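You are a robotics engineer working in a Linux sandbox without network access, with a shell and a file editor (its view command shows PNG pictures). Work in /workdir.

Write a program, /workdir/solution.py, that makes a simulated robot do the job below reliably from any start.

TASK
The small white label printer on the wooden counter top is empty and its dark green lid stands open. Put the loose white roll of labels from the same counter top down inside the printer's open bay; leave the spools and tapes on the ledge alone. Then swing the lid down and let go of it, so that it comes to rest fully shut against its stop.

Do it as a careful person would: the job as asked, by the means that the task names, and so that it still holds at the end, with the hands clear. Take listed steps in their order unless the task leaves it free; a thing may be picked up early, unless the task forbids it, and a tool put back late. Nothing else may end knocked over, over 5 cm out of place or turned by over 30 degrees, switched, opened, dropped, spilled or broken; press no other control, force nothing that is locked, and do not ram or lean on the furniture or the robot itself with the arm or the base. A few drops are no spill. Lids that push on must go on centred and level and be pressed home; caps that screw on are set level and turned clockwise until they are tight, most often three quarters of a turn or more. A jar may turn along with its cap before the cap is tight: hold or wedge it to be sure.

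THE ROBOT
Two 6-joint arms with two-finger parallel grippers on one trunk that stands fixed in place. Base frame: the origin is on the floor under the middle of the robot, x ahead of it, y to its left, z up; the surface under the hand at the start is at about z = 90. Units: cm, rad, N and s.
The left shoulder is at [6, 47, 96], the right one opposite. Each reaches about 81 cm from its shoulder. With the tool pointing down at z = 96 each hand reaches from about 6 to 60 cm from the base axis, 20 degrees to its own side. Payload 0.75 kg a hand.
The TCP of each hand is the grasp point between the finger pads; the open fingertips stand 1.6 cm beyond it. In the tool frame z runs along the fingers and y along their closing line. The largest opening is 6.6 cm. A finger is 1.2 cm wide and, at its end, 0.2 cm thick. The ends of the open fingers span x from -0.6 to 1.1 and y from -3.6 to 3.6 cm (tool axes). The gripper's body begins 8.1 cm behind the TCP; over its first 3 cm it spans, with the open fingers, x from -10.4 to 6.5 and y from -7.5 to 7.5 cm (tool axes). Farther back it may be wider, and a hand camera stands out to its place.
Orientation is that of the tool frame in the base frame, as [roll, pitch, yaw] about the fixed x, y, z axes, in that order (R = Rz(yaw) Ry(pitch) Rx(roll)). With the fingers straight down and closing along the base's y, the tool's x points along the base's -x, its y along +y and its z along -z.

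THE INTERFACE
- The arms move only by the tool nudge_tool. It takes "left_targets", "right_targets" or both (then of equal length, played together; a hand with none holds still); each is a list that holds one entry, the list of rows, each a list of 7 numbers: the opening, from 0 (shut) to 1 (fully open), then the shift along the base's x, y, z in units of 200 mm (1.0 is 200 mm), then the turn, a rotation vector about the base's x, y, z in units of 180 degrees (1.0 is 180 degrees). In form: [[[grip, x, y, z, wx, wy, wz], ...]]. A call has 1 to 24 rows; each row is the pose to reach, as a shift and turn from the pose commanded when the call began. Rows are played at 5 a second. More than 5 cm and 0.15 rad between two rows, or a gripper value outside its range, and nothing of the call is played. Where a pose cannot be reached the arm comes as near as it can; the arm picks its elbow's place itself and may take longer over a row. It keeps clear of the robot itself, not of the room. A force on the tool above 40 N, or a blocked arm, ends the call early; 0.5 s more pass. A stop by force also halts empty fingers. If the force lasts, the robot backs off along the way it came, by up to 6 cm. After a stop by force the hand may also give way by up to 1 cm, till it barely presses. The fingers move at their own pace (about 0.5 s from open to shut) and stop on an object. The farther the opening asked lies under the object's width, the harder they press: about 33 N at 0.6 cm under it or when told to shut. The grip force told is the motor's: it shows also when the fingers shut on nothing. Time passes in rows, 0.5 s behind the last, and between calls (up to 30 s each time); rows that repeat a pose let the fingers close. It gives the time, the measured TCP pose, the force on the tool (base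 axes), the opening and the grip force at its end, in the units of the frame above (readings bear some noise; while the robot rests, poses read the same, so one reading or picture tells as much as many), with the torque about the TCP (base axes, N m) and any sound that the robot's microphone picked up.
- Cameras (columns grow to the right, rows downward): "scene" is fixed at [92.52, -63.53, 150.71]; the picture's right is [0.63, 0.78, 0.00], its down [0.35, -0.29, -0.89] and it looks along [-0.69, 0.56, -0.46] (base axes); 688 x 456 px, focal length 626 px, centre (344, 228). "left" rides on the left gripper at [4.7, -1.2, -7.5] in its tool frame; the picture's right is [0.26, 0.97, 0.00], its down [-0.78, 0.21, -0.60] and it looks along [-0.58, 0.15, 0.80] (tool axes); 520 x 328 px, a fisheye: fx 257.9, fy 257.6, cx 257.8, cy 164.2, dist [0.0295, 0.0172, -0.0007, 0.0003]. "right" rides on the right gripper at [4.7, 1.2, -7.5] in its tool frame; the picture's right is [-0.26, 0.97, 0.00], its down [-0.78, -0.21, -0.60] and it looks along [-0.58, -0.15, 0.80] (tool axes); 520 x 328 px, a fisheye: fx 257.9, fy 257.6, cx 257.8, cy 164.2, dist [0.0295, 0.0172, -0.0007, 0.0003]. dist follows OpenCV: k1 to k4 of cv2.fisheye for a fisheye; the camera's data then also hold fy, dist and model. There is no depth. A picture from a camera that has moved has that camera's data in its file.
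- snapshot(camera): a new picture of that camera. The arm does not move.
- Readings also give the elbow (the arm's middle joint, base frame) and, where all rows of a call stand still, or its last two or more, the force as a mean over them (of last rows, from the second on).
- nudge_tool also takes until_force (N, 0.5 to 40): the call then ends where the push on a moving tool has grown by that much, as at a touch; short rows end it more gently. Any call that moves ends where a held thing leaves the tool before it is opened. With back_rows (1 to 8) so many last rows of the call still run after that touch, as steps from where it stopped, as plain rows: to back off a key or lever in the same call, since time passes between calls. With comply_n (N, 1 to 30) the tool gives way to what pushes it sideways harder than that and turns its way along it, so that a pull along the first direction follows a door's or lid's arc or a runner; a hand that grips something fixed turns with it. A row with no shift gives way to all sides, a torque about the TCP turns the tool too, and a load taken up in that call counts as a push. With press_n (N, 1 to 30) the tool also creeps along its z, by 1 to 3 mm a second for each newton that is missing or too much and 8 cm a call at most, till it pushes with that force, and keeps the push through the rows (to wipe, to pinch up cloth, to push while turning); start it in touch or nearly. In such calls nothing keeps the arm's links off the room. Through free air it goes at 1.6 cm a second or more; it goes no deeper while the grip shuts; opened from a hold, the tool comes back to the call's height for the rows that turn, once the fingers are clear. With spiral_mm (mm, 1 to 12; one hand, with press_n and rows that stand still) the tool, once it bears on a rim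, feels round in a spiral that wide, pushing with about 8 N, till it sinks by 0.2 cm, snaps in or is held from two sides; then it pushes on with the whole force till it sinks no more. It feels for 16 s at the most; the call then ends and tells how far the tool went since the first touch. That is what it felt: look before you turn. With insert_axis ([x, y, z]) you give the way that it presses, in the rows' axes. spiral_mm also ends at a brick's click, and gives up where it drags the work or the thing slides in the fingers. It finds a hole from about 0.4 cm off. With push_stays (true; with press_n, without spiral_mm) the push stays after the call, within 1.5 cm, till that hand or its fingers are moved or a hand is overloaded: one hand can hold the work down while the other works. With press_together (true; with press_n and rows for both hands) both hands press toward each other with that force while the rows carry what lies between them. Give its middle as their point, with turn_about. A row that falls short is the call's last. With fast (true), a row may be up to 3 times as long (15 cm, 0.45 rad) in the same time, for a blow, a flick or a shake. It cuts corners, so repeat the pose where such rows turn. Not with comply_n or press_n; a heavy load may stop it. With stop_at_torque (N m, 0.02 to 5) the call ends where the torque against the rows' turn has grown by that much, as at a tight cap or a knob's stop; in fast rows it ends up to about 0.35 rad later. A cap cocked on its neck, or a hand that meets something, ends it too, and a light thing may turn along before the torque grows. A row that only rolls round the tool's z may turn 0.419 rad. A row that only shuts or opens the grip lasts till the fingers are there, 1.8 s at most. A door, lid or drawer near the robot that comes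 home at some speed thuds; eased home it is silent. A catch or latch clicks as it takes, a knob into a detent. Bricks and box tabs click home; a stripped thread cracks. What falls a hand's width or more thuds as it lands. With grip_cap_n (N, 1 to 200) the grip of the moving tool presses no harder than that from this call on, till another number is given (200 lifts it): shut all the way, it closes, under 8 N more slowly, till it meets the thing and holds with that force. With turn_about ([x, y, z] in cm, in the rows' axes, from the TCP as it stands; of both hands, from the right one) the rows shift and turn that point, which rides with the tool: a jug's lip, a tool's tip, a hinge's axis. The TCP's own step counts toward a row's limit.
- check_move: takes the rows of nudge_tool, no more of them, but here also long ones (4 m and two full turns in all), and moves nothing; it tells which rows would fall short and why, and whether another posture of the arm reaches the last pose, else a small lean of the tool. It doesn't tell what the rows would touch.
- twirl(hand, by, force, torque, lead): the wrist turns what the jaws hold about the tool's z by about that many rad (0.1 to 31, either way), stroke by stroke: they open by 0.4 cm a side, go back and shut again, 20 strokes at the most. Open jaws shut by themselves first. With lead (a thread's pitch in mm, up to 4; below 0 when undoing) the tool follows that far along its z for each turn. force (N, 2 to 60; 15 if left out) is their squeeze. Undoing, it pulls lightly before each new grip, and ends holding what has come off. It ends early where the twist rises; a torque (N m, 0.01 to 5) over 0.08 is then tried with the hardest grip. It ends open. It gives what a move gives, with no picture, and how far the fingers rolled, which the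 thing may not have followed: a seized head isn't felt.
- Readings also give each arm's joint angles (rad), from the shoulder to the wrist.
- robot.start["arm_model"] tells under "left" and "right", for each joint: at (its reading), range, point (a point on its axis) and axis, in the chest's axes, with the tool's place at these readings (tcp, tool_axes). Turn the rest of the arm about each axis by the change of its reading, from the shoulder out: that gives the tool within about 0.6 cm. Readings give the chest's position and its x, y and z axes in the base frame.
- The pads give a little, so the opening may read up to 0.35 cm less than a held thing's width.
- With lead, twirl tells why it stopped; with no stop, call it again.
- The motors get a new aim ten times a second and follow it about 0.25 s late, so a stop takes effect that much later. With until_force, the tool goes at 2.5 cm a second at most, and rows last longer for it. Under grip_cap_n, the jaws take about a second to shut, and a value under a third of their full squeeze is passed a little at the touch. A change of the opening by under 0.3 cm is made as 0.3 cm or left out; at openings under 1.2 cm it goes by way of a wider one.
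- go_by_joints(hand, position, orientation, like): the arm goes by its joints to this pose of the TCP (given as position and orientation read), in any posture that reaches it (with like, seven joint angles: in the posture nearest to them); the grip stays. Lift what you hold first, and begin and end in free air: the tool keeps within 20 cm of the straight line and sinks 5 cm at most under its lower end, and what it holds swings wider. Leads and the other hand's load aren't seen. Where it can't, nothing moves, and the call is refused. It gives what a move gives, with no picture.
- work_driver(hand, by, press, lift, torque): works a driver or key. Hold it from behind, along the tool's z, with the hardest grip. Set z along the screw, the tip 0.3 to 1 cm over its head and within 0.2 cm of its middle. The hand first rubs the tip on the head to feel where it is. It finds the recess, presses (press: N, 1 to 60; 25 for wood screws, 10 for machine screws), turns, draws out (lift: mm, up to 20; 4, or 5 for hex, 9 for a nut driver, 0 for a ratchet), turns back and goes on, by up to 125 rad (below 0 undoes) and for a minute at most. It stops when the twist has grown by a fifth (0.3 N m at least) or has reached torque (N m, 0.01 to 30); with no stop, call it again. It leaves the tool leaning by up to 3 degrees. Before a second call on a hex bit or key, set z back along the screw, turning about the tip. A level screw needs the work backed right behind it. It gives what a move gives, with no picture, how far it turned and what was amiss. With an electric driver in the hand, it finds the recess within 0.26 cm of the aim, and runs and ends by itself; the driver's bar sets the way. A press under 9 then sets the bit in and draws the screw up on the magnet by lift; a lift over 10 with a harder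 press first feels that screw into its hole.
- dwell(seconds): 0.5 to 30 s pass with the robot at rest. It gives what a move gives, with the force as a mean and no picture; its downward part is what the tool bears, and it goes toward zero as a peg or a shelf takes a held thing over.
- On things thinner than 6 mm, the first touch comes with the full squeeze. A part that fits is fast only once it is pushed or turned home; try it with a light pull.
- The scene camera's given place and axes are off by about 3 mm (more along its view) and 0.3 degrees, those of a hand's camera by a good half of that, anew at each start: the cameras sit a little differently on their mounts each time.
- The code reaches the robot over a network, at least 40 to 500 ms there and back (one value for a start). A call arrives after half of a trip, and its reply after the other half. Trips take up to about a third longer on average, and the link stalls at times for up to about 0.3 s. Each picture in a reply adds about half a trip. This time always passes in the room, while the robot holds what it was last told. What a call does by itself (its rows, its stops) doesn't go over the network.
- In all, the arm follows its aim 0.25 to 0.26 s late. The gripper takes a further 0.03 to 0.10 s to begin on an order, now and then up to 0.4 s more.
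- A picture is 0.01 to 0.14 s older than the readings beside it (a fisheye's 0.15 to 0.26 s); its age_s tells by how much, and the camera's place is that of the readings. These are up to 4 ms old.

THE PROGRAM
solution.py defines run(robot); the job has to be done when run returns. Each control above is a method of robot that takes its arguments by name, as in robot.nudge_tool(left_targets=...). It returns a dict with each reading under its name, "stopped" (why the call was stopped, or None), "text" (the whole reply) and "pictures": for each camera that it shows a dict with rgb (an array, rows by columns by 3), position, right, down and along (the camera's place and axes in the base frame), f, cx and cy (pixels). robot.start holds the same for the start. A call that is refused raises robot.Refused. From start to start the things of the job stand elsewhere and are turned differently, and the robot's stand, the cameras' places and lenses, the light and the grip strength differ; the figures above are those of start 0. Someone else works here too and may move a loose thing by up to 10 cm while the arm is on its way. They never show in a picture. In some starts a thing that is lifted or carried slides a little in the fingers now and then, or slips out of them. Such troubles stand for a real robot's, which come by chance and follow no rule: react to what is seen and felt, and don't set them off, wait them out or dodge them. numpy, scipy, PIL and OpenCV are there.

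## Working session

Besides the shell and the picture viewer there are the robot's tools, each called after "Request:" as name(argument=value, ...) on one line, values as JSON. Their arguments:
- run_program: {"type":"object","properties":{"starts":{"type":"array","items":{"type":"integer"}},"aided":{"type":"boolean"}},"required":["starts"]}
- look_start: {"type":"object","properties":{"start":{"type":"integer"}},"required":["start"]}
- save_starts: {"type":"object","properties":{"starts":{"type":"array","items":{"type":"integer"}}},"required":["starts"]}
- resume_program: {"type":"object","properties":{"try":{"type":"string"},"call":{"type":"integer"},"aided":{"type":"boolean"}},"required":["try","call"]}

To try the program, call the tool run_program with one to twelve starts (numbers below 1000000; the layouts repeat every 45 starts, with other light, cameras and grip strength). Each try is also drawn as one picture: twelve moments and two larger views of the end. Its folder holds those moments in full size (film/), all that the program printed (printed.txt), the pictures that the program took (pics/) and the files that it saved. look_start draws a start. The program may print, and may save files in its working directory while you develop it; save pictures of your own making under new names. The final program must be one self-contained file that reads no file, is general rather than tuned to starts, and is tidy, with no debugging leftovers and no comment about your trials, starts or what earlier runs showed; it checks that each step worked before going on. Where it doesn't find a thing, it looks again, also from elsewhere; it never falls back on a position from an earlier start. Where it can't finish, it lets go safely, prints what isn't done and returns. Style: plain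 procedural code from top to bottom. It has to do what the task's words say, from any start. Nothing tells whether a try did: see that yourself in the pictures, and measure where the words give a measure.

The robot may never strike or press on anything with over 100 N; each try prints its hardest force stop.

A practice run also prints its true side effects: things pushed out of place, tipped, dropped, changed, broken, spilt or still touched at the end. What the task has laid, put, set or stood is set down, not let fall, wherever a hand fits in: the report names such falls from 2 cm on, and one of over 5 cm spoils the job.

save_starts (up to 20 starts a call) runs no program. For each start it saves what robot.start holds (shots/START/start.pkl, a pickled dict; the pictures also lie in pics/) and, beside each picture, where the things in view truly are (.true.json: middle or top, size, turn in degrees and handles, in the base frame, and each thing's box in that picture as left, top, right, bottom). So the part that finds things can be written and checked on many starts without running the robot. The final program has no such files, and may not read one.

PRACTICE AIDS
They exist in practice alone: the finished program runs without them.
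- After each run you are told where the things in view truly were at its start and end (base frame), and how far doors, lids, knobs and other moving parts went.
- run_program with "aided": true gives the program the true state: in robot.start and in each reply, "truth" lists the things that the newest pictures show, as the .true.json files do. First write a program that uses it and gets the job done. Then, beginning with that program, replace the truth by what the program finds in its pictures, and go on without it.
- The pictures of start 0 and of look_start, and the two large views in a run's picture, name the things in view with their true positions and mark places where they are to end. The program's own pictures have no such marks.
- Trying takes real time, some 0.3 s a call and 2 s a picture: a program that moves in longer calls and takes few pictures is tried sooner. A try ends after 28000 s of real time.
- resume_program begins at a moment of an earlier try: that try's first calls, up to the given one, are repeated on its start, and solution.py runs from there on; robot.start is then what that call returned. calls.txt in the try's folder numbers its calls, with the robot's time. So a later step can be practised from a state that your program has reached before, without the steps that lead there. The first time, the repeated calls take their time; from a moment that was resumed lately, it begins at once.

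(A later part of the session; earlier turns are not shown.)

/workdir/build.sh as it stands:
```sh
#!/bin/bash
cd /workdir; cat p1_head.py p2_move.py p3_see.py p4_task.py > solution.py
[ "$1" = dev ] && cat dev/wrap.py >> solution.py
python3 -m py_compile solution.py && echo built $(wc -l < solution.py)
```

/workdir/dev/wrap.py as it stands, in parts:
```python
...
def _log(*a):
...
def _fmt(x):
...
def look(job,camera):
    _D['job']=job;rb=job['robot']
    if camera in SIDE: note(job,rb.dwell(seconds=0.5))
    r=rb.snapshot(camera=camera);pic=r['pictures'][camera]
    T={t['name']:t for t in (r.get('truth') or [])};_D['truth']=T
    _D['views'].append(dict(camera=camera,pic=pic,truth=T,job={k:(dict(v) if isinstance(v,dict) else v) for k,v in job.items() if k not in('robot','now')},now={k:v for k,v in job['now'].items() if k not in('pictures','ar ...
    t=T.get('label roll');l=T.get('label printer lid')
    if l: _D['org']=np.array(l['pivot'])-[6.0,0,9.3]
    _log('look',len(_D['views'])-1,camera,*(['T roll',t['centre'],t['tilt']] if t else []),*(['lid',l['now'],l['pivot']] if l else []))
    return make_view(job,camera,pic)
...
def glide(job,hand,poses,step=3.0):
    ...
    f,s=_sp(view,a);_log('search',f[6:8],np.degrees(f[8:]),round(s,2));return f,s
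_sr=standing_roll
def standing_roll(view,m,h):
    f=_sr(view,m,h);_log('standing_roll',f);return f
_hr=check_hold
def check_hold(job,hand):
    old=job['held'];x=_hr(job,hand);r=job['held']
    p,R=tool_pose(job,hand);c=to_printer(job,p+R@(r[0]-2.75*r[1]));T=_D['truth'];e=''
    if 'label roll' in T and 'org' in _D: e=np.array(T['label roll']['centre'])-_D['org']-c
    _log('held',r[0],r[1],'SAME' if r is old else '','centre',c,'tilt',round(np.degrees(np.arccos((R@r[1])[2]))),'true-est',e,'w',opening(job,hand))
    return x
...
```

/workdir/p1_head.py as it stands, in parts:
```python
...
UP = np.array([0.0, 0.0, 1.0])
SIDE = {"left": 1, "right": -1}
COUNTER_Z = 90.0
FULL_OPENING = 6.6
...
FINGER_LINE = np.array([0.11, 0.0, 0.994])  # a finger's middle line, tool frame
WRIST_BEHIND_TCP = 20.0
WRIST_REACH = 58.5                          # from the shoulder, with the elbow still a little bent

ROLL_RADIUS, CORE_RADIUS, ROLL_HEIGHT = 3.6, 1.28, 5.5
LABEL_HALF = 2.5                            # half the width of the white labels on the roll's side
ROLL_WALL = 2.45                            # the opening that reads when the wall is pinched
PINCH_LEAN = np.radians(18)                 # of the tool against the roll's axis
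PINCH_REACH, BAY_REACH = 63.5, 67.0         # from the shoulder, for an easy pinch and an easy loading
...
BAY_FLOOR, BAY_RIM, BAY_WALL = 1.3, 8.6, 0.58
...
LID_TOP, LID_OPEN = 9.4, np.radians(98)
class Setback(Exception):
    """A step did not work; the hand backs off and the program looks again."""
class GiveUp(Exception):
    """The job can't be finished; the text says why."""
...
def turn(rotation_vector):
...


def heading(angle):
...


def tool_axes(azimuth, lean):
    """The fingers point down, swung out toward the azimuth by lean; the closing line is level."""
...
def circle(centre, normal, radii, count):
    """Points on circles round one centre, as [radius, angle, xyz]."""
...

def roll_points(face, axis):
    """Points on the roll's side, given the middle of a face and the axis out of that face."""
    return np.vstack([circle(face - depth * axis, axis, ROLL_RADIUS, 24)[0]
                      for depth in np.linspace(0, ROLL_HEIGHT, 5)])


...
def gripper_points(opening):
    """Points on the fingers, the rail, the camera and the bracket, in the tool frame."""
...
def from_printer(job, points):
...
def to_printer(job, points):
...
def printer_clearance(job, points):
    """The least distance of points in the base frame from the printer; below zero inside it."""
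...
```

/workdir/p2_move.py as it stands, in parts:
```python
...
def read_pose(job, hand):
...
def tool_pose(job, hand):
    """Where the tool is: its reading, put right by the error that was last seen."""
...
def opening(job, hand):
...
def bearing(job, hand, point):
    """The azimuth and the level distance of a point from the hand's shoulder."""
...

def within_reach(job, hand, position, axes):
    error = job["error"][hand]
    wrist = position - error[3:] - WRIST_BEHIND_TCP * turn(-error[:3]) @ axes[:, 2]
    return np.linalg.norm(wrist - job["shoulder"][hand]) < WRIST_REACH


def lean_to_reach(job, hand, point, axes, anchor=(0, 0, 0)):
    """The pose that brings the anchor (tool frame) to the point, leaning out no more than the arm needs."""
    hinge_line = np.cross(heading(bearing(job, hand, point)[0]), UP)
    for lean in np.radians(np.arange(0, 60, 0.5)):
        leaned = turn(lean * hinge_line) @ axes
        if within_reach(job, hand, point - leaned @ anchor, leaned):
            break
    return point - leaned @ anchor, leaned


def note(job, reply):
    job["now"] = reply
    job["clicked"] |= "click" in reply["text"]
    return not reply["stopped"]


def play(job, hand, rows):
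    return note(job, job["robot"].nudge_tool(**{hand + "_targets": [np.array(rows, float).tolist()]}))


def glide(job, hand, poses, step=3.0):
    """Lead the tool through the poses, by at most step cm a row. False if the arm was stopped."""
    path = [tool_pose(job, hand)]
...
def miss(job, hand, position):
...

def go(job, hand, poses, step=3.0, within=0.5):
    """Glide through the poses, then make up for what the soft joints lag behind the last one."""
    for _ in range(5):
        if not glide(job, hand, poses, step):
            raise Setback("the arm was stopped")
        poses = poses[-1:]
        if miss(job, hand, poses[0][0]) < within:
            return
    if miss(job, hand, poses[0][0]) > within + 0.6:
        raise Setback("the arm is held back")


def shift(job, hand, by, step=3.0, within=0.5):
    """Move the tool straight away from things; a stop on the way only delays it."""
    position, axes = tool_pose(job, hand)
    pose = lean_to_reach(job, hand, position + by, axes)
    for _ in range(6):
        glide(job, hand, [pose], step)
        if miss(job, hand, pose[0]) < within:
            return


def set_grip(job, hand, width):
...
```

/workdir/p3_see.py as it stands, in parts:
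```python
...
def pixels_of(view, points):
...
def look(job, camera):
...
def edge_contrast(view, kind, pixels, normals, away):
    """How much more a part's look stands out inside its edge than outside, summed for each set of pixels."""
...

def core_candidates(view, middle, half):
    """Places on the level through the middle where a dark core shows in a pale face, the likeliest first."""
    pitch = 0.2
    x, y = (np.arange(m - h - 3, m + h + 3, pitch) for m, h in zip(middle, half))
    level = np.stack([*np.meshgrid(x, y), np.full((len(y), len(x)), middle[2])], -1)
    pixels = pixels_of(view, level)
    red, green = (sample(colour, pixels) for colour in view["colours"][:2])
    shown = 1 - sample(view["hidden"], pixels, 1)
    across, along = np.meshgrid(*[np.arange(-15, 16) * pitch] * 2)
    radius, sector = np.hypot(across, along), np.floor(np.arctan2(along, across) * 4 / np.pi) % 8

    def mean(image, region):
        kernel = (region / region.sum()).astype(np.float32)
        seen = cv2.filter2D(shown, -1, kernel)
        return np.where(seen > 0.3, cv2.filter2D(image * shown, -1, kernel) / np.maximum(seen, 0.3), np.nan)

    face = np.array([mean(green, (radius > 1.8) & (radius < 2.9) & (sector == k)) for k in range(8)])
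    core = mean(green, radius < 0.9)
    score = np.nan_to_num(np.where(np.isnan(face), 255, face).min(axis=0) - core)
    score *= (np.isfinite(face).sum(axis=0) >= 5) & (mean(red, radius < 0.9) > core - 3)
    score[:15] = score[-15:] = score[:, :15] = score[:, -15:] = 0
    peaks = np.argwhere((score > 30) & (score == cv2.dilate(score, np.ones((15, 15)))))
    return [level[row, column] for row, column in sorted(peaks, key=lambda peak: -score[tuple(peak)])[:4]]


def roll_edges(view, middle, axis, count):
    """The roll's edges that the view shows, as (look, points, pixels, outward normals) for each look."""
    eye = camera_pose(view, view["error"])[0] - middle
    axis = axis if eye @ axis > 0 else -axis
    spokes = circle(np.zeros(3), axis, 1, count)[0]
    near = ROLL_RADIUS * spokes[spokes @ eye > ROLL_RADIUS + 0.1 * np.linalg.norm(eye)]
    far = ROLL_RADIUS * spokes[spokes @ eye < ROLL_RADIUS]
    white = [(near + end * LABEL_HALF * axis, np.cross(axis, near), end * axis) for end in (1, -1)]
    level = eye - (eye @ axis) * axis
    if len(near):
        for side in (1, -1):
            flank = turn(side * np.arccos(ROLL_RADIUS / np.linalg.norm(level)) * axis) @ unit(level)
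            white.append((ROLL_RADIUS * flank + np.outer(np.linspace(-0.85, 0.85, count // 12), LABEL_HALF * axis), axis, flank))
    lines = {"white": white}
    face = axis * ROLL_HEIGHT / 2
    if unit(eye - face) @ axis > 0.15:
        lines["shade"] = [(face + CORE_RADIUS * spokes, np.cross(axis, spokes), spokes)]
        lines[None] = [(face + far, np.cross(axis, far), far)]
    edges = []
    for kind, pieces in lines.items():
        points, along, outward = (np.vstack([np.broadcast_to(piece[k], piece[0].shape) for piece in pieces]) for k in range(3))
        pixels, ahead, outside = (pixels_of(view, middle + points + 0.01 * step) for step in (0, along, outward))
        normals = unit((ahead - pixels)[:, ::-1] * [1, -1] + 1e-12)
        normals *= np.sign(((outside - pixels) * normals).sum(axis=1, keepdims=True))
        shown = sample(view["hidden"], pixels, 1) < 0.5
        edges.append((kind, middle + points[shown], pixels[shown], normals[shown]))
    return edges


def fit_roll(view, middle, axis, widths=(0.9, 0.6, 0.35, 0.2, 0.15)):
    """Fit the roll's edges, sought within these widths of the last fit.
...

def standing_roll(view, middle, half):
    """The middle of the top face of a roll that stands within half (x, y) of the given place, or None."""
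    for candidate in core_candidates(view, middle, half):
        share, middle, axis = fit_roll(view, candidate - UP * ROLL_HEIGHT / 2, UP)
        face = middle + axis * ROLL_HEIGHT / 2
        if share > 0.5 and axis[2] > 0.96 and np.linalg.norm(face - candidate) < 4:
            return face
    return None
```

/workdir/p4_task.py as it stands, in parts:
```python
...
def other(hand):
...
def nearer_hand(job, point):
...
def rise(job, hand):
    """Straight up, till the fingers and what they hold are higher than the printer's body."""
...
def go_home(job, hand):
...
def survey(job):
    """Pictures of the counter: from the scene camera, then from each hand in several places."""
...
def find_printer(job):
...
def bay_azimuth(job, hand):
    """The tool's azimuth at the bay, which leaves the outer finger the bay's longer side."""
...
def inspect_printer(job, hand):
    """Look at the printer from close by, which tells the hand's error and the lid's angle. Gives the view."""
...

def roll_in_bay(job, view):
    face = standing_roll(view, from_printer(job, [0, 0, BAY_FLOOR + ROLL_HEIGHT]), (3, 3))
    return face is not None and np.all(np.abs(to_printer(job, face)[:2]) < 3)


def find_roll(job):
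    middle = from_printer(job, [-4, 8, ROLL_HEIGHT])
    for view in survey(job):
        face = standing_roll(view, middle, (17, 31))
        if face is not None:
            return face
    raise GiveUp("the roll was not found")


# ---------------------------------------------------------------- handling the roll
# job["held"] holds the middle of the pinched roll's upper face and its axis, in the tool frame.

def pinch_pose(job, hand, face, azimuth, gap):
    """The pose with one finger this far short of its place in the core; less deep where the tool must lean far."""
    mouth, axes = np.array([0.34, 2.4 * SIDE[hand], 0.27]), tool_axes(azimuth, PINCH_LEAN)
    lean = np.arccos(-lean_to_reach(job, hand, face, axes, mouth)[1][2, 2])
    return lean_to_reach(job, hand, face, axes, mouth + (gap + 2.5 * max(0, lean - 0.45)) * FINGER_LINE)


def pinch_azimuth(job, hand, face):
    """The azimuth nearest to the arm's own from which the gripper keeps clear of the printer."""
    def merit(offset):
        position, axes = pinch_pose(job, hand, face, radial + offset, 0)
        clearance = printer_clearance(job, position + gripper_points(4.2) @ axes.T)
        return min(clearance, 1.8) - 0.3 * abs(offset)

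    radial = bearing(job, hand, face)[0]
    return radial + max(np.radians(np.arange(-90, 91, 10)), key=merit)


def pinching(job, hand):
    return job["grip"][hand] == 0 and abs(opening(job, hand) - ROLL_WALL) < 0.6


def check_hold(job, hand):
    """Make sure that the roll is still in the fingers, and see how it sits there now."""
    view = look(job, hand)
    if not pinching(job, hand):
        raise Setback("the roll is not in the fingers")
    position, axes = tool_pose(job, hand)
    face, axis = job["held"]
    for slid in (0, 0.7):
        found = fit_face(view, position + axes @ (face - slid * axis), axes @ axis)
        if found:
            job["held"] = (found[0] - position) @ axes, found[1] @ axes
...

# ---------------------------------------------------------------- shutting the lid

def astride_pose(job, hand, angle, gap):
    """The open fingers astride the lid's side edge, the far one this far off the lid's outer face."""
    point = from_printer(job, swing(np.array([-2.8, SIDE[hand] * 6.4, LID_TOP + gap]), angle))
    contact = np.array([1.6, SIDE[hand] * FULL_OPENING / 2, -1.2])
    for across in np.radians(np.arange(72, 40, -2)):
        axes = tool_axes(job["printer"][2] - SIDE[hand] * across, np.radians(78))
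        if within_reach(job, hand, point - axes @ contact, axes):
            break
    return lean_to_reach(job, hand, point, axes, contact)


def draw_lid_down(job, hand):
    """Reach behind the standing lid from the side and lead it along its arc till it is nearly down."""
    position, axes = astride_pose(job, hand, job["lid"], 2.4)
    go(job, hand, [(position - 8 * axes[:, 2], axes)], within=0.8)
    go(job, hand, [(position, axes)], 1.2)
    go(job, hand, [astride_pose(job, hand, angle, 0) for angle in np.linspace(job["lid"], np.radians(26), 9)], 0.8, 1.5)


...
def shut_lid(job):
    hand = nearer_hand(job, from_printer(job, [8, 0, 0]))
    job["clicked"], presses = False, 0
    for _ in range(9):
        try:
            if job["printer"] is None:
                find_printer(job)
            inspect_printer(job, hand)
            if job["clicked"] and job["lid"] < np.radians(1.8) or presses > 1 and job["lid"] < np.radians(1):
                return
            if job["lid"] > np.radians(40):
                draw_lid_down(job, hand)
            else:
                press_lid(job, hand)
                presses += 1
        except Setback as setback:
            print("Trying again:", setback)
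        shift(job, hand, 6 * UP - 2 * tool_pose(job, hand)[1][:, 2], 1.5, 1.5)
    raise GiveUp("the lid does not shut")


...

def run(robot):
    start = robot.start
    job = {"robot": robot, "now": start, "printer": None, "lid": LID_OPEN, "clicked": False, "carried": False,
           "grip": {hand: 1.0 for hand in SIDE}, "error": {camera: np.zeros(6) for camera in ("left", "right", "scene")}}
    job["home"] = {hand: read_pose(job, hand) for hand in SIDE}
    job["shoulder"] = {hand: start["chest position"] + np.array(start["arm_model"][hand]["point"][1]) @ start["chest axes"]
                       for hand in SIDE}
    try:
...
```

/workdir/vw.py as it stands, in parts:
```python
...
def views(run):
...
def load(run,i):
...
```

```bash
cd /workdir && cp p4_task.py dev/p4_old.py && python3 - <<'EOF'
h=open('p1_head.py').read()
h=h.replace('''def roll_points(face, axis):
    """Points on the roll's side, given the middle of a face and the axis out of that face."""
    return np.vstack([circle(face - depth * axis, axis, ROLL_RADIUS, 24)[0]
                      for depth in np.linspace(0, ROLL_HEIGHT, 5)])
''','''def roll_points(middle, axis):
    """Points on the roll's side."""
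    return np.vstack([circle(middle + along * axis, axis, ROLL_RADIUS, 24)[0]
                      for along in np.linspace(-ROLL_HALF, ROLL_HALF, 5)])


def stands(roll):
    """Whether the roll, given by its middle and axis, is on one of its faces rather than on its side."""
    return roll[1][2] > 0.7
''')
h=h.replace("ROLL_RADIUS, CORE_RADIUS, ROLL_HEIGHT = 3.6, 1.28, 5.5","ROLL_RADIUS, CORE_RADIUS, ROLL_HALF = 3.6, 1.28, 2.75")
h=h.replace("WRIST_REACH = 58.5 ","WRIST_REACH = 58.0 ")
open('p1_head.py','w').write(h)

m=open('p2_move.py').read()
m=m.replace('''def within_reach(job, hand, position, axes):
    error = job["error"][hand]
    wrist = position - error[3:] - WRIST_BEHIND_TCP * turn(-error[:3]) @ axes[:, 2]
    return np.linalg.norm(wrist - job["shoulder"][hand]) < WRIST_REACH
''','''def pinching(job, hand):
    return job["grip"][hand] == 0 and abs(opening(job, hand) - ROLL_WALL) < 0.6


def holding(job, hand):
    return pinching(job, hand) or job["grip"][hand] == 0 and abs(opening(job, hand) - 2 * ROLL_HALF) < 0.6


def reach_left(job, hand, position, axes):
    """How much farther from the shoulder the wrist could be than this pose of the tool needs."""
    error = job["error"][hand]
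    wrist = position - error[3:] - WRIST_BEHIND_TCP * turn(-error[:3]) @ axes[:, 2]
    return WRIST_REACH - np.linalg.norm(wrist - job["shoulder"][hand])
''')
a=m.index("def lean_to_reach(");b=m.index("def note(")
m=m[:a]+'''def lean_to_reach(job, hand, point, choices, anchor=(0, 0, 0)):
    """The pose that brings the anchor (tool frame) to the point.

    It has the first of the given axes that the arm reaches, or else the last, leaned out as far as the arm needs.
    """
    choices = list(np.reshape(choices, (-1, 3, 3)))
    hinge_line = np.cross(heading(bearing(job, hand, point)[0]), UP)
    choices += list(turn(np.outer(np.radians(np.arange(0.5, 60, 0.5)), hinge_line)) @ choices[-1])
    axes = next((axes for axes in choices if reach_left(job, hand, point - axes @ anchor, axes) > 0), choices[-1])
    return point - axes @ anchor, axes


'''+m[b:]
a=m.index("def go(");b=m.index("def shift(")
m=m[:a]+'''def go(job, hand, poses, step=3.0, within=0.5):
    """Glide through the poses, then make up for what the soft joints lag behind the last one.

    With the elbow nearly straight, the joints' friction alone can read as a force that stops the arm.
    """
    for _ in range(6):
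        if glide(job, hand, poses, step):
            poses = poses[-1:]
            if miss(job, hand, poses[0][0]) < within:
                return
        elif "force" in str(job["now"]["stopped"]) and reach_left(job, hand, *tool_pose(job, hand)) < 2:
            poses = poses[np.argmin([miss(job, hand, position) for position, _ in poses]):]
        else:
            raise Setback(job["now"]["stopped"] or "a move was refused")
    if miss(job, hand, poses[-1][0]) > within + 0.6:
        raise Setback("the arm is held back")


'''+m[b:]
m=m.replace('''    return note(job, job["robot"].nudge_tool(**{hand + "_targets": [np.array(rows, float).tolist()]}))
''','''    try:
        return note(job, job["robot"].nudge_tool(**{hand + "_targets": [np.array(rows, float).tolist()]}))
    except job["robot"].Refused:
        return False
''')
open('p2_move.py','w').write(m)

s=open('p3_see.py').read()
s=s.replace("face = axis * ROLL_HEIGHT / 2","face = ROLL_HALF * axis")
a=s.index("def core_candidates(");b=s.index("def roll_edges(");cc=s[a:b];s=s[:a]+s[b:]
cc=cc.replace('''def core_candidates(view, middle, half):
    """Places on the level through the middle where a dark core shows in a pale face, the likeliest first."""''','''def standing_candidates(view, place, half):
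    """Poses of a roll that stands within half (x, y) of the place, told by a dark core in a pale face."""''')
cc=cc.replace("for m, h in zip(middle, half))","for m, h in zip(place, half))").replace("middle[2])], -1)","place[2] + 2 * ROLL_HALF)], -1)")
cc=cc.replace("    return [level[row, column] for row, column in sorted(peaks, key=lambda peak: -score[tuple(peak)])[:4]]",
"    peaks = sorted(map(tuple, peaks), key=lambda peak: -score[peak])\n    return [(level[peak] - ROLL_HALF * UP, UP) for peak in peaks[:4]]")
s=s[:s.index("def standing_roll(")]+cc+'''def lying_candidates(view, place, half):
    """Poses of a roll that lies within half (x, y) of the place, told by the outline of its white side."""
    nearby = np.array([[x, y, 0] for x in np.arange(-2.5, 3) for y in np.arange(-2.5, 3)])
    cells = [np.arange(-count, count + 1, 2) * 3 for count in (np.ceil(np.divide(half, 3)) - 1)]
    ranked = []
    for middle in [place + [x, y, ROLL_RADIUS] for x in cells[0] for y in cells[1]]:
        away = 0.6 * view["f"] / np.linalg.norm(middle - view["position"])
        for axis in map(heading, np.radians(np.arange(0, 180, 15))):
            edges = [edge for edge in roll_edges(view, middle, axis, 36) if edge[0]]
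            scores = sum(edge_contrast(view, kind, pixels_of(view, points + nearby[:, None]), normals, away)
                         * (0.3 if kind == "shade" else 1) for kind, points, _, normals in edges)
            ranked.append((scores.max(), middle + nearby[scores.argmax()], axis))
    ranked.sort(key=lambda entry: -entry[0])
    chosen = []
    for _, middle, axis in ranked[:60]:
        if sum(np.linalg.norm(middle - taken) < 4 for taken, _ in chosen) < 3:
            chosen.append((middle, axis))
    return chosen[:12]


def seek_roll(view, place, half):
    """The middle and axis of a roll that stands or lies within half (x, y) of a place on a level top, or None."""
    for candidates in (standing_candidates, lying_candidates):
        fits = [(fit_roll(view, *guess), guess) for guess in candidates(view, place, half)]
        for (share, middle, axis), guess in sorted(fits, key=lambda entry: -entry[0][0]):
            if share > 0.5 and axis @ guess[1] > 0.9 and np.linalg.norm(middle - guess[0]) < 4:
                return middle, axis
    return None


'''
open('p3_see.py','w').write(s)

t=open('p4_task.py').read()
a=t.index("def roll_in_bay(");b=t.index("# ---------------------------------------------------------------- shutting the lid")
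t=t[:a]+'''def roll_in_bay(job, view):
    """The roll's middle and axis if the view shows it in the bay, else None."""
    roll = seek_roll(view, from_printer(job, [0, 0, BAY_FLOOR]), (3, 3))
    return roll if roll and np.all(np.abs(to_printer(job, roll[0])[:2]) < 3.5) else None


def find_roll(job):
    for view in survey(job):
        roll = seek_roll(view, from_printer(job, [-4, 8, 0]), (17, 31))
        if roll:
            return roll
    raise GiveUp("the roll was not found")


# ---------------------------------------------------------------- handling the roll
# job["held"] holds the middle and the axis of the roll that is in the fingers, in the tool frame.

def clasp_pose(job, hand, middle, azimuth, anchor):
    """The pose for a lying roll: the tool leans round the roll's axis as far as the arm needs."""
    return lean_to_reach(job, hand, middle, [tool_axes(azimuth, lean) for lean in np.radians(np.arange(10, 56))], anchor)


def grasp_pose(job, hand, roll, azimuth, gap):
    """The pose with the fingers this far short of their place: on a standing roll's wall, on a lying one's faces."""
    if not stands(roll):
        return clasp_pose(job, hand, roll[0], azimuth, np.array([0.4, 0, 1.2 + gap]))
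    face = roll[0] + ROLL_HALF * roll[1]
    mouth, axes = np.array([0.32, 2.4 * SIDE[hand], 0.2]), tool_axes(azimuth, PINCH_LEAN)
    lean = np.arccos(-lean_to_reach(job, hand, face, axes, mouth)[1][2, 2])
    return lean_to_reach(job, hand, face, axes, mouth + (gap + 2.5 * max(0, lean - 0.5)) * FINGER_LINE)


def best_grasp(job, hand, roll):
    """The merit and the azimuth of the grasp that is nearest to the arm's own way and keeps clear of the printer."""
    radial = bearing(job, hand, roll[0])[0]
    across = (np.arctan2(roll[1][1], roll[1][0]) - radial) % np.pi - np.pi / 2
    offsets = np.radians(np.arange(-90, 91, 10)) if stands(roll) else across + np.pi * np.arange(-1, 2)
    grasps = []
    for offset in offsets[np.abs(offsets) < 1.8]:
        position, axes = grasp_pose(job, hand, roll, radial + offset, 0)
        points = position + gripper_points(4.2 if stands(roll) else FULL_OPENING) @ axes.T
        clearance = min(printer_clearance(job, points), 1.8)
        grasps.append((clearance - 0.3 * abs(offset) - (2 if stands(roll) else 8) * abs(axes[2, 1]), radial + offset))
    return max(grasps)


def check_hold(job, hand):
    """Make sure that the roll is still in the fingers, and see how it sits there now."""
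    view = look(job, hand)
    if not holding(job, hand):
        raise Setback("the roll is not in the fingers")
    position, axes = tool_pose(job, hand)
    middle, axis = job["held"]
    fits = [fit_roll(view, position + axes @ middle - slid * UP, axes @ axis) for slid in (0, 0.8)]
    share, middle, axis = max(fits, key=lambda fit: fit[0])
    if share > 0.55:
        job["held"] = (middle - position) @ axes, axis @ axes


def see_again(job, hand, roll, within):
    """The roll as the hand's camera sees it now."""
    found = seek_roll(look(job, hand), np.r_[roll[0][:2], roll_points(*roll)[:, 2].min()], (within, within))
    if not found or stands(found) != stands(roll) or np.abs(found[0] - roll[0]).max() > within:
        raise Setback("the roll is not where it was")
    return found


def pick(job, hand, roll):
    """Take the roll, steering by the hand's camera, and lift it a little."""
    width, lead = (4.2, 0) if stands(roll) else (FULL_OPENING, 2.6)
    azimuth = best_grasp(job, hand, roll)[1]
    position, axes = grasp_pose(job, hand, roll, azimuth, lead + 11)
    go(job, hand, [lean_to_reach(job, hand, position - 3 * heading(azimuth), axes)], within=1)
    roll = see_again(job, hand, roll, 12)
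    if bearing(job, hand, roll[0])[1] > PINCH_REACH + 5:
        raise Setback("the roll is too far for this hand")
    job["grip"][hand] = width / FULL_OPENING
    for gaps in ((8, 5), (2.6,), (2.6,), (2.6,)):
        if len(gaps) > 1 or not stands(roll):
            azimuth = best_grasp(job, hand, roll)[1]
        go(job, hand, [grasp_pose(job, hand, roll, azimuth, lead + gap) for gap in gaps], 0.3 * gaps[-1], 0.08 * gaps[-1])
        expected, roll = roll, see_again(job, hand, roll, 2.5)
        if len(gaps) == 1 and np.linalg.norm(roll[0] - expected[0]) < 0.25:
            break
    go(job, hand, [grasp_pose(job, hand, roll, azimuth, 0.6)], 0.4, 0.25)
    go(job, hand, [grasp_pose(job, hand, roll, azimuth, 0)], 0.3, 0.18)
    set_grip(job, hand, 0)
    position, axes = tool_pose(job, hand)
    job["held"] = (roll[0] - position) @ axes, roll[1] @ axes
    check_hold(job, hand)
    foot = foot_of(job, hand)
    shift(job, hand, 2 * UP, 0.6)
    check_hold(job, hand)
    if pinching(job, hand) and (job["held"][0] + ROLL_HALF * job["held"][1])[2] > 0.85:
        set_down(job, hand, azimuth, foot)
        raise Setback("the roll hung by the fingertips")


def carry_pose(job, hand, azimuth, foot):
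    """The tool's pose with the roll as level as the reach allows and its lowest point as high as the foot."""
    middle, axis = job["held"]
    if abs(axis[1]) > 0.7:
        return clasp_pose(job, hand, foot + ROLL_RADIUS * UP, azimuth, middle)
    axes = tool_axes(azimuth, PINCH_LEAN)
    upright = turn(np.cross(axes @ axis, UP)) @ axes
    half_height = ROLL_HALF
    for _ in range(3):
        position, axes = lean_to_reach(job, hand, foot + half_height * UP, upright, middle)
        half_height = np.ptp(roll_points(middle, axis) @ axes[2]) / 2
    return position, axes


def load_clearance(job, hand, position, axes):
    """How far the held roll and the gripper, opened to let go, would be from the printer."""
    points = np.vstack([roll_points(*job["held"]), gripper_points(opening(job, hand) + 0.8)])
    return printer_clearance(job, position + points @ axes.T)


def foot_of(job, hand):
    """The place under the held roll's middle, at the height of its lowest point."""
    position, axes = tool_pose(job, hand)
    points = position + roll_points(*job["held"]) @ axes.T
    return np.r_[points.mean(axis=0)[:2], points[:, 2].min()]


def let_go(job, hand):
    """Open a little and draw the fingers away along their length."""
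    deep = 3 if opening(job, hand) < 4 else 5
    set_grip(job, hand, min(opening(job, hand) + 0.9, FULL_OPENING))
    out = -tool_pose(job, hand)[1] @ FINGER_LINE
    shift(job, hand, deep * out, 0.6, 0.8)
    shift(job, hand, 6 * out, 2, 2)


def set_down(job, hand, azimuth, foot):
    go(job, hand, [carry_pose(job, hand, azimuth, foot + UP)], 0.5, 0.3)
    for _ in range(3):
        glide(job, hand, [carry_pose(job, hand, azimuth, foot - 0.2 * UP)], 0.4)
        if foot_of(job, hand)[2] < foot[2] + 0.3:
            break
    let_go(job, hand)


def relay_spot(job, hand):
    """The place beside the printer's tray where this hand leaves the roll for the other."""
    return from_printer(job, [-14.3, SIDE[hand] * 10.5, 0])


def pass_on(job, hand):
    """Set the roll down where both hands reach it. Gives its middle and axis there."""
    spot = relay_spot(job, hand)
    if pinching(job, hand):
        roll = spot + ROLL_HALF * UP, UP
        azimuth = best_grasp(job, hand, roll)[1]
    else:
        azimuth = job["printer"][2] + SIDE[hand] * np.radians(10)
        roll = spot + ROLL_RADIUS * UP, heading(azimuth + np.pi / 2)
    height = max(2.2, foot_of(job, hand)[2] - COUNTER_Z)
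    aside = from_printer(job, [-12, SIDE[hand] * 13, 0])
    go(job, hand, [carry_pose(job, hand, azimuth, place + height * UP) for place in (aside, spot)], 1.5)
    check_hold(job, hand)
    set_down(job, hand, azimuth, spot)
    return roll


def roomiest_foot(job, hand, azimuth, height):
    """The place in the bay, at this height, that leaves the roll and the fingers the most room."""
    middle = from_printer(job, [0, 0, height])
    position, axes = carry_pose(job, hand, azimuth, middle)
    offsets = [np.array([x, y, 0]) for x in np.arange(-1, 1.1, 0.2) for y in np.arange(-1.4, 1.5, 0.2)]
    return middle + max(offsets, key=lambda o: load_clearance(job, hand, position + o, axes) - 0.1 * np.linalg.norm(o))


def put_in_bay(job, hand):
    """Carry the roll low to the printer, lift it over the rim and set it on the bay's floor."""
    closing_line, start = tool_pose(job, hand)[1][:, 1], foot_of(job, hand)
    azimuth, start_azimuth = bay_azimuth(job, hand), np.arctan2(-closing_line[0], closing_line[1])
    toward = (from_printer(job, [-4, 0, 0]) - start) * [1, 1, 0]
    beside = start
    for share in np.linspace(0, 1, 30):
        if load_clearance(job, hand, *carry_pose(job, hand, start_azimuth, start + share * toward)) < 2.8:
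            break
        beside = start + share * toward
    level = COUNTER_Z + BAY_RIM + 3
    go(job, hand, [carry_pose(job, hand, start_azimuth, np.r_[beside[:2], height])
                   for height in np.linspace(start[2], level, 4)], 1.5, 0.8)
    entry = roomiest_foot(job, hand, azimuth, BAY_RIM - 2)
    go(job, hand, [carry_pose(job, hand, start_azimuth + share * (azimuth - start_azimuth),
                              np.r_[(beside + share * (entry - beside))[:2], level]) for share in (0.33, 0.67, 1)], 1.5)
    check_hold(job, hand)
    entry = roomiest_foot(job, hand, azimuth, BAY_RIM - 2)
    go(job, hand, [carry_pose(job, hand, azimuth, entry + 2.9 * UP)], 0.8, 0.3)
    go(job, hand, [carry_pose(job, hand, azimuth, entry)], 0.6)
    go(job, hand, [carry_pose(job, hand, azimuth, roomiest_foot(job, hand, azimuth, 4))], 0.6, 0.4)
    check_hold(job, hand)
    set_down(job, hand, azimuth, roomiest_foot(job, hand, azimuth, BAY_FLOOR))


def reaches_bay(job, hand):
    bay = from_printer(job, [0, 0, 0])
    return bearing(job, hand, bay)[1] < max(BAY_REACH, bearing(job, other(hand), bay)[1])


def picking_hand(job, roll):
    """The hand that has the easier grasp, unless only the other can load the roll and is able to take it."""
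    if stands(roll):
        hand = nearer_hand(job, roll[0])
        other_able = bearing(job, other(hand), roll[0])[1] < PINCH_REACH
    else:
        hand = max(SIDE, key=lambda hand: best_grasp(job, hand, roll))
        other_able = best_grasp(job, other(hand), roll)[0] > 0.6
    left_for_other = np.linalg.norm((roll[0] - relay_spot(job, hand))[:2]) < 2.5
    return other(hand) if not reaches_bay(job, hand) and (other_able or left_for_other) else hand


def load_roll(job):
    hand, roll, carried = "left", None, False
    for _ in range(14):
        try:
            if not holding(job, hand):
                if job["printer"] is None:
                    find_printer(job)
                if carried and roll_in_bay(job, inspect_printer(job, hand)):
                    return
                roll, carried = roll or find_roll(job), False
                hand = picking_hand(job, roll)
                inspect_printer(job, hand)
                pick(job, hand, roll)
            if reaches_bay(job, hand):
                roll, carried = None, True
                put_in_bay(job, hand)
            else:
                roll = pass_on(job, hand)
        except Setback as setback:
            print("Trying again:", setback)
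            roll = None
            if job["grip"][hand] == 0 and opening(job, hand) > 0.5 and not holding(job, hand):
                let_go(job, hand)
            rise(job, hand)
    raise GiveUp("every try at moving the roll failed")


'''+t[b:]
a=t.index("    for across in np.radians(np.arange(72");b=t.index("def draw_lid_down(")
t=t[:a]+'''    azimuths = job["printer"][2] - SIDE[hand] * np.radians(np.arange(72, 40, -2))
    return lean_to_reach(job, hand, point, [tool_axes(azimuth, np.radians(78)) for azimuth in azimuths], contact)


'''+t[b:]
t=t.replace('''raise GiveUp("the lid does not shut")''','''raise GiveUp("the lid did not come home")''')
a=t.index("def run(robot):")
t=t[:a]+'''def withdraw(job, hand):
    """Set down what the hand still holds and take it back to where it began."""
    for _ in range(3):
        try:
            if holding(job, hand) and job["printer"] is not None:
                pass_on(job, hand)
            return go_home(job, hand)
        except Setback as setback:
            print("Trying again:", setback)
    print(f"Not done: the {hand} hand is not back in its place.")


def run(robot):
    start = robot.start
    job = {"robot": robot, "now": start, "printer": None, "lid": LID_OPEN, "clicked": False,
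           "grip": {hand: 1.0 for hand in SIDE}, "error": {camera: np.zeros(6) for camera in (*SIDE, "scene")}}
    job["home"] = {hand: read_pose(job, hand) for hand in SIDE}
    job["shoulder"] = {hand: start["chest position"] + np.array(start["arm_model"][hand]["point"][1]) @ start["chest axes"]
                       for hand in SIDE}
    undone = "the roll is not in the bay and the lid is not shut"
    try:
        load_roll(job)
        undone = "the lid is not shut"
        shut_lid(job)
        print("Done: the roll is in the bay and the lid is shut.")
    except GiveUp as reason:
        print(f"Not done: {undone}, because {reason}.")
    for hand in SIDE:
        withdraw(job, hand)
'''
open('p4_task.py','w').write(t)
w=open('dev/wrap.py').read()
w=w.replace('''_sr=standing_roll
def standing_roll(view,m,h):
    f=_sr(view,m,h);_log('standing_roll',f);return f''','''_sr=seek_roll
def seek_roll(view,m,h):
    f=_sr(view,m,h);_log('seek_roll',_fmt(f));return f''')
w=w.replace("c=to_printer(job,p+R@(r[0]-2.75*r[1]))","c=to_printer(job,p+R@r[0])").replace("_log('held',r[0],r[1]","_log('held',r[0]+2.75*r[1],r[1]")
w=w.replace("[t['centre'],t['tilt']]","[t['centre'],t['tilt']]").replace("['T roll',t['centre'],t['tilt']]","['T roll',t['centre'],t['tilt'],t.get('yaw',t.get('turn'))]")
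open('dev/wrap.py','w').write(w)
EOF
./build.sh dev; grep -n "ROLL_HEIGHT\|within_reach\|standing_roll\|core_cand" solution.py; python3 - <<'EOF'
import pickle
v=pickle.load(open('/workdir/runs/010_start13/views.pkl','rb'))[0]
print(v['truth']['label roll'])
s=pickle.load(open('/workdir/shots/0/start.pkl','rb'))
print(s['arm_model']['left']['range'])
EOF
cat t1.py
```

```text
built 1115
{'name': 'label roll', 'centre': [48.2, 9.8, 92.7], 'size': [7.2, 7.2, 5.5], 'yaw': 121.0, 'tilt': 0, 'foot_top_z': [90.0, 95.5]}
[[-3.05433, 3.05433], [-1.81514, 1.22173], [0.0, 0.0], [0.03491, 3.10669], [-3.05433, 3.05433], [-1.8326, 2.19911], [-3.05433, 3.05433]]
import pickle,json,time,sys
exec(open('p1_head.py').read()+open('p2_move.py').read()+open('p3_see.py').read())
np.set_printoptions(precision=2, suppress=True, linewidth=160)
def truth(s):
    T={}
    for c in ['scene','left','right']:
        for t in json.load(open(f'shots/{s%45}/pics/000_{c}.true.json'))['things']: T.setdefault(t['name'],t)
    return np.array(T['label printer lid']['pivot'][:2])-[6.2,0],np.array(T['label roll']['centre'])
def mkjob(r): return dict(now=r,error={c:np.zeros(6) for c in('left','right','scene')},lid=LID_OPEN)
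if __name__=='__main__':
  for s in range(35):
    d=pickle.load(open(f'shots/{s}/start.pkl','rb'));job=mkjob(d);b,c=truth(s);t=time.time()
    v=make_view(job,'scene',d['pictures']['scene']);g,q=search_printer(v,LID_OPEN);v['error']=g[:6]
    f=standing_roll(v,np.array([45,15,95.5]),(22,30))
    print(s,g[6:8]-b,np.degrees(g[8:]),round(q,2),'roll',None if f is None else f-c-[0,0,2.8],len(core_candidates(v,np.array([45,15,95.5]),(22,30))),round(time.time()-t,1))
```

```bash
cd /workdir && ls && cat build.sh && cat p1_head.py p2_move.py
```

```text
__pycache__
build.sh
clr.py
dev
fit2.py
fitdev.py
geo.py
lst.py
m0.png
m1.png
m2.png
m3.png
mont.py
mp.py
p1_head.py
p2_move.py
p3_see.py
p4_task.py
pics
runs
shots
solution.py
start0
t1.py
t2.py
t3.py
t4.py
tmp1.py
tri.py
vw.py
z.png
#!/bin/bash
cd /workdir; cat p1_head.py p2_move.py p3_see.py p4_task.py > solution.py
[ "$1" = dev ] && cat dev/wrap.py >> solution.py
python3 -m py_compile solution.py && echo built $(wc -l < solution.py)
"""Put the roll of labels into the label printer's bay and shut the lid.

The roll is wider than the gripper opens, so it is pinched by its wall, with one finger in its core.
The hands' readings are off by some millimetres and degrees; a model of the printer, fitted to a hand's
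picture, tells by how much. Units are cm and rad. Printer frame: the origin is on the counter under the
middle of the bay, x points to the hinge, z up.
"""
import cv2
import numpy as np
from scipy.ndimage import gaussian_filter1d, map_coordinates
from scipy.optimize import least_squares
from scipy.spatial import ConvexHull
from scipy.spatial.transform import Rotation

UP = np.array([0.0, 0.0, 1.0])
SIDE = {"left": 1, "right": -1}
COUNTER_Z = 90.0

FULL_OPENING = 6.6
FINGERTIP = np.array([0.4, 0.0, 1.6])       # tool frame
FINGER_LINE = np.array([0.11, 0.0, 0.994])  # a finger's middle line, tool frame
WRIST_BEHIND_TCP = 20.0
WRIST_REACH = 58.0                          # from the shoulder, with the elbow still a little bent

ROLL_RADIUS, CORE_RADIUS, ROLL_HALF = 3.6, 1.28, 2.75
LABEL_HALF = 2.5                            # half the width of the white labels on the roll's side
ROLL_WALL = 2.45                            # the opening that reads when the wall is pinched
PINCH_LEAN = np.radians(18)                 # of the tool against the roll's axis
PINCH_REACH, BAY_REACH = 63.5, 67.0         # from the shoulder, for an easy pinch and an easy loading

BAY_HALF = np.array([5.4, 5.92])
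BAY_FLOOR, BAY_RIM, BAY_WALL = 1.3, 8.6, 0.58
HINGE = np.array([6.0, 0.0, 9.47])
LID_TOP, LID_OPEN = 9.4, np.radians(98)


class Setback(Exception):
    """A step did not work; the hand backs off and the program looks again."""


class GiveUp(Exception):
    """The job can't be finished; the text says why."""


# ---------------------------------------------------------------- geometry

def unit(vector):
    return vector / np.linalg.norm(vector, axis=-1, keepdims=True)


def turn(rotation_vector):
    return Rotation.from_rotvec(rotation_vector).as_matrix()


def heading(angle):
    return np.array([np.cos(angle), np.sin(angle), 0.0])


def tool_axes(azimuth, lean):
    """The fingers point down, swung out toward the azimuth by lean; the closing line is level."""
    return turn(azimuth * UP) @ turn([0, -lean, 0]) @ np.diag([-1.0, 1.0, -1.0])


def circle(centre, normal, radii, count):
    """Points on circles round one centre, as [radius, angle, xyz]."""
    first = unit(np.cross(normal, np.eye(3)[np.argmin(np.abs(normal))]))
    angles = np.arange(count) * 2 * np.pi / count
    spokes = np.outer(np.cos(angles), first) + np.outer(np.sin(angles), np.cross(normal, first))
    return centre + np.multiply.outer(np.atleast_1d(radii), spokes)


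def box(x_range, half_width, z_range):
    return np.array([[x, y, z] for x in x_range for y in (-half_width, half_width) for z in z_range])


def rounded_box(half, radius, heights):
    corner = [half - radius + radius * heading(angle)[:2] for angle in (0, np.pi / 4, np.pi / 2)]
    return np.array([[sx * x, sy * y, z] for sx in (-1, 1) for sy in (-1, 1) for x, y in corner for z in heights])


def swing(points, angle):
    """Open points of the lid by an angle, in the printer frame."""
    return HINGE + (points - HINGE) @ turn([0, angle, 0]).T


def printer_parts(lid_angle):
    """The printer's convex parts by name, each with its look and its corners."""
    button = [circle(np.array([-8.57, -4.01, z]), UP, 0.97, 12)[0] for z in (7.82, 8.12)]
    return {
        "body": ("white", rounded_box(BAY_HALF + BAY_WALL, 1.0, (0.2, BAY_RIM))),
        "mouth": ("shade", rounded_box(BAY_HALF, 0.7, (BAY_RIM,))),
        "front": ("white", box((-10.57, -6.16), 6.49, (0.2, 7.51))),
        "button": ("green", np.vstack(button)),
        "tray": ("dark", box((-15.98, -10.57), 5.35, (0.2, 3.06))),
        "lid": ("green", swing(box((-5.92, 5.94), 6.43, (8.86, 9.37)), lid_angle)),
        "tab": ("green", swing(box((-7.1, -5.92), 1.09, (8.87, 9.57)), lid_angle)),
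    }


def roll_points(middle, axis):
    """Points on the roll's side."""
    return np.vstack([circle(middle + along * axis, axis, ROLL_RADIUS, 24)[0]
                      for along in np.linspace(-ROLL_HALF, ROLL_HALF, 5)])


def stands(roll):
    """Whether the roll, given by its middle and axis, is on one of its faces rather than on its side."""
    return roll[1][2] > 0.7


def finger_points(side, opening):
    """Points on the edges of one wedge-shaped finger, in the tool frame."""
    back = np.linspace(0, 8.4, 22)
    thickness = np.interp(back, [0, 1.6, 3.6, 6.1], [0.2, 0.8, 1.45, 2.2])
    edges = (np.maximum(-0.2 - 0.47 * back, -3.2), np.minimum(1.0 + 0.21 * back, 2.8))
    return np.vstack([np.c_[x, side * (opening / 2 + depth), FINGERTIP[2] - back]
                      for x in edges for depth in (0 * back, thickness)])


def gripper_points(opening):
    """Points on the fingers, the rail, the camera and the bracket, in the tool frame."""
    rail = [[x, y, z] for x in (-2.5, 2.2) for y in np.linspace(-7.7, 7.7, 9) for z in (-7, -10)]
    fittings = [[x, y, z] for x, z in ((5.6, -7), (6.5, -8.4), (-10.4, -12), (-9.8, -9.6), (-7, -9.2))
                for y in (-2.4, 0, 2.4)]
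    return np.vstack([finger_points(1, opening), finger_points(-1, opening), rail, fittings])


def from_printer(job, points):
    x, y, yaw = job["printer"]
    return np.asarray(points) @ turn(yaw * UP).T + [x, y, COUNTER_Z]


def to_printer(job, points):
    x, y, yaw = job["printer"]
    return (np.asarray(points) - [x, y, COUNTER_Z]) @ turn(yaw * UP)


def printer_clearance(job, points):
    """The least distance of points in the base frame from the printer; below zero inside it."""
    def from_box(local, centre, half):
        excess = np.abs(local - centre) - half
        return np.linalg.norm(np.maximum(excess, 0), axis=1) + np.minimum(excess.max(axis=1), 0)

    local = to_printer(job, points)
    body = from_box(local, [0, 0, 0], [*(BAY_HALF + BAY_WALL), BAY_RIM])
    bay = from_box(local, [0, 0, 20], [*BAY_HALF, 20])
    return min(np.maximum(body, -bay).min(),
               from_box(local, [-8.3, 0, 0], [2.2, 6.5, 8.3]).min(),
               from_box(local, [-13.2, 0, 0], [2.8, 5.4, 3.1]).min(),
               from_box(swing(local, -job["lid"]), [-0.55, 0, 9.15], [6.55, 6.45, 0.4]).min())


# ---------------------------------------------------------------- moving

def read_pose(job, hand):
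    now = job["now"]
    return np.array(now[hand + "_position"]), Rotation.from_euler("xyz", now[hand + "_orientation"]).as_matrix()


def tool_pose(job, hand):
    """Where the tool is: its reading, put right by the error that was last seen."""
    position, axes = read_pose(job, hand)
    error = job["error"][hand]
    return position + error[3:], turn(error[:3]) @ axes


def opening(job, hand):
    return job["now"][hand + "_gripper_width"]


def bearing(job, hand, point):
    """The azimuth and the level distance of a point from the hand's shoulder."""
    x, y = (point - job["shoulder"][hand])[:2]
    return np.arctan2(y, x), np.hypot(x, y)


def pinching(job, hand):
    return job["grip"][hand] == 0 and abs(opening(job, hand) - ROLL_WALL) < 0.6


def holding(job, hand):
    return pinching(job, hand) or job["grip"][hand] == 0 and abs(opening(job, hand) - 2 * ROLL_HALF) < 0.6


def reach_left(job, hand, position, axes):
    """How much farther from the shoulder the wrist could be than this pose of the tool needs."""
    error = job["error"][hand]
    wrist = position - error[3:] - WRIST_BEHIND_TCP * turn(-error[:3]) @ axes[:, 2]
    return WRIST_REACH - np.linalg.norm(wrist - job["shoulder"][hand])


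def lean_to_reach(job, hand, point, choices, anchor=(0, 0, 0)):
    """The pose that brings the anchor (tool frame) to the point.

    It has the first of the given axes that the arm reaches, or else the last, leaned out as far as the arm needs.
    """
    choices = list(np.reshape(choices, (-1, 3, 3)))
    hinge_line = np.cross(heading(bearing(job, hand, point)[0]), UP)
    choices += list(turn(np.outer(np.radians(np.arange(0.5, 60, 0.5)), hinge_line)) @ choices[-1])
    axes = next((axes for axes in choices if reach_left(job, hand, point - axes @ anchor, axes) > 0), choices[-1])
    return point - axes @ anchor, axes


def note(job, reply):
    job["now"] = reply
    job["clicked"] |= "click" in reply["text"]
    return not reply["stopped"]


def play(job, hand, rows):
    try:
        return note(job, job["robot"].nudge_tool(**{hand + "_targets": [np.array(rows, float).tolist()]}))
    except job["robot"].Refused:
        return False


def glide(job, hand, poses, step=3.0):
    """Lead the tool through the poses, by at most step cm a row. False if the arm was stopped."""
    path = [tool_pose(job, hand)]
    for position, axes in poses:
        start, start_axes = path[-1]
        twist = Rotation.from_matrix(axes @ start_axes.T).as_rotvec()
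        count = int(np.ceil(max(np.linalg.norm(position - start) / step, np.linalg.norm(twist) / 0.12, 0.5)))
        path += [(start + share * (position - start), turn(share * twist) @ start_axes)
                 for share in np.arange(1, count + 1) / count]
    path.append(path[-1])
    to_readings = turn(-job["error"][hand][:3])
    for first in range(0, len(path) - 1, 24):
        start, start_axes = path[first]
        rows = [[job["grip"][hand], *(position - start) / 20,
                 *to_readings @ Rotation.from_matrix(axes @ start_axes.T).as_rotvec() / np.pi]
                for position, axes in path[first + 1:first + 25]]
        if not play(job, hand, rows):
            return False
    return True


def miss(job, hand, position):
    return np.linalg.norm(tool_pose(job, hand)[0] - position)


def go(job, hand, poses, step=3.0, within=0.5):
    """Glide through the poses, then make up for what the soft joints lag behind the last one.

    With the elbow nearly straight, the joints' friction alone can read as a force that stops the arm.
    """
    for _ in range(6):
        if glide(job, hand, poses, step):
            poses = poses[-1:]
            if miss(job, hand, poses[0][0]) < within:
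                return
        elif "force" in str(job["now"]["stopped"]) and reach_left(job, hand, *tool_pose(job, hand)) < 2:
            poses = poses[np.argmin([miss(job, hand, position) for position, _ in poses]):]
        else:
            raise Setback(job["now"]["stopped"] or "a move was refused")
    if miss(job, hand, poses[-1][0]) > within + 0.6:
        raise Setback("the arm is held back")


def shift(job, hand, by, step=3.0, within=0.5):
    """Move the tool straight away from things; a stop on the way only delays it."""
    position, axes = tool_pose(job, hand)
    pose = lean_to_reach(job, hand, position + by, axes)
    for _ in range(6):
        glide(job, hand, [pose], step)
        if miss(job, hand, pose[0]) < within:
            return


def set_grip(job, hand, width):
    job["grip"][hand] = width / FULL_OPENING
    for _ in range(3):
        if play(job, hand, [[job["grip"][hand], 0, 0, 0, 0, 0, 0]] * 3):
            return
```

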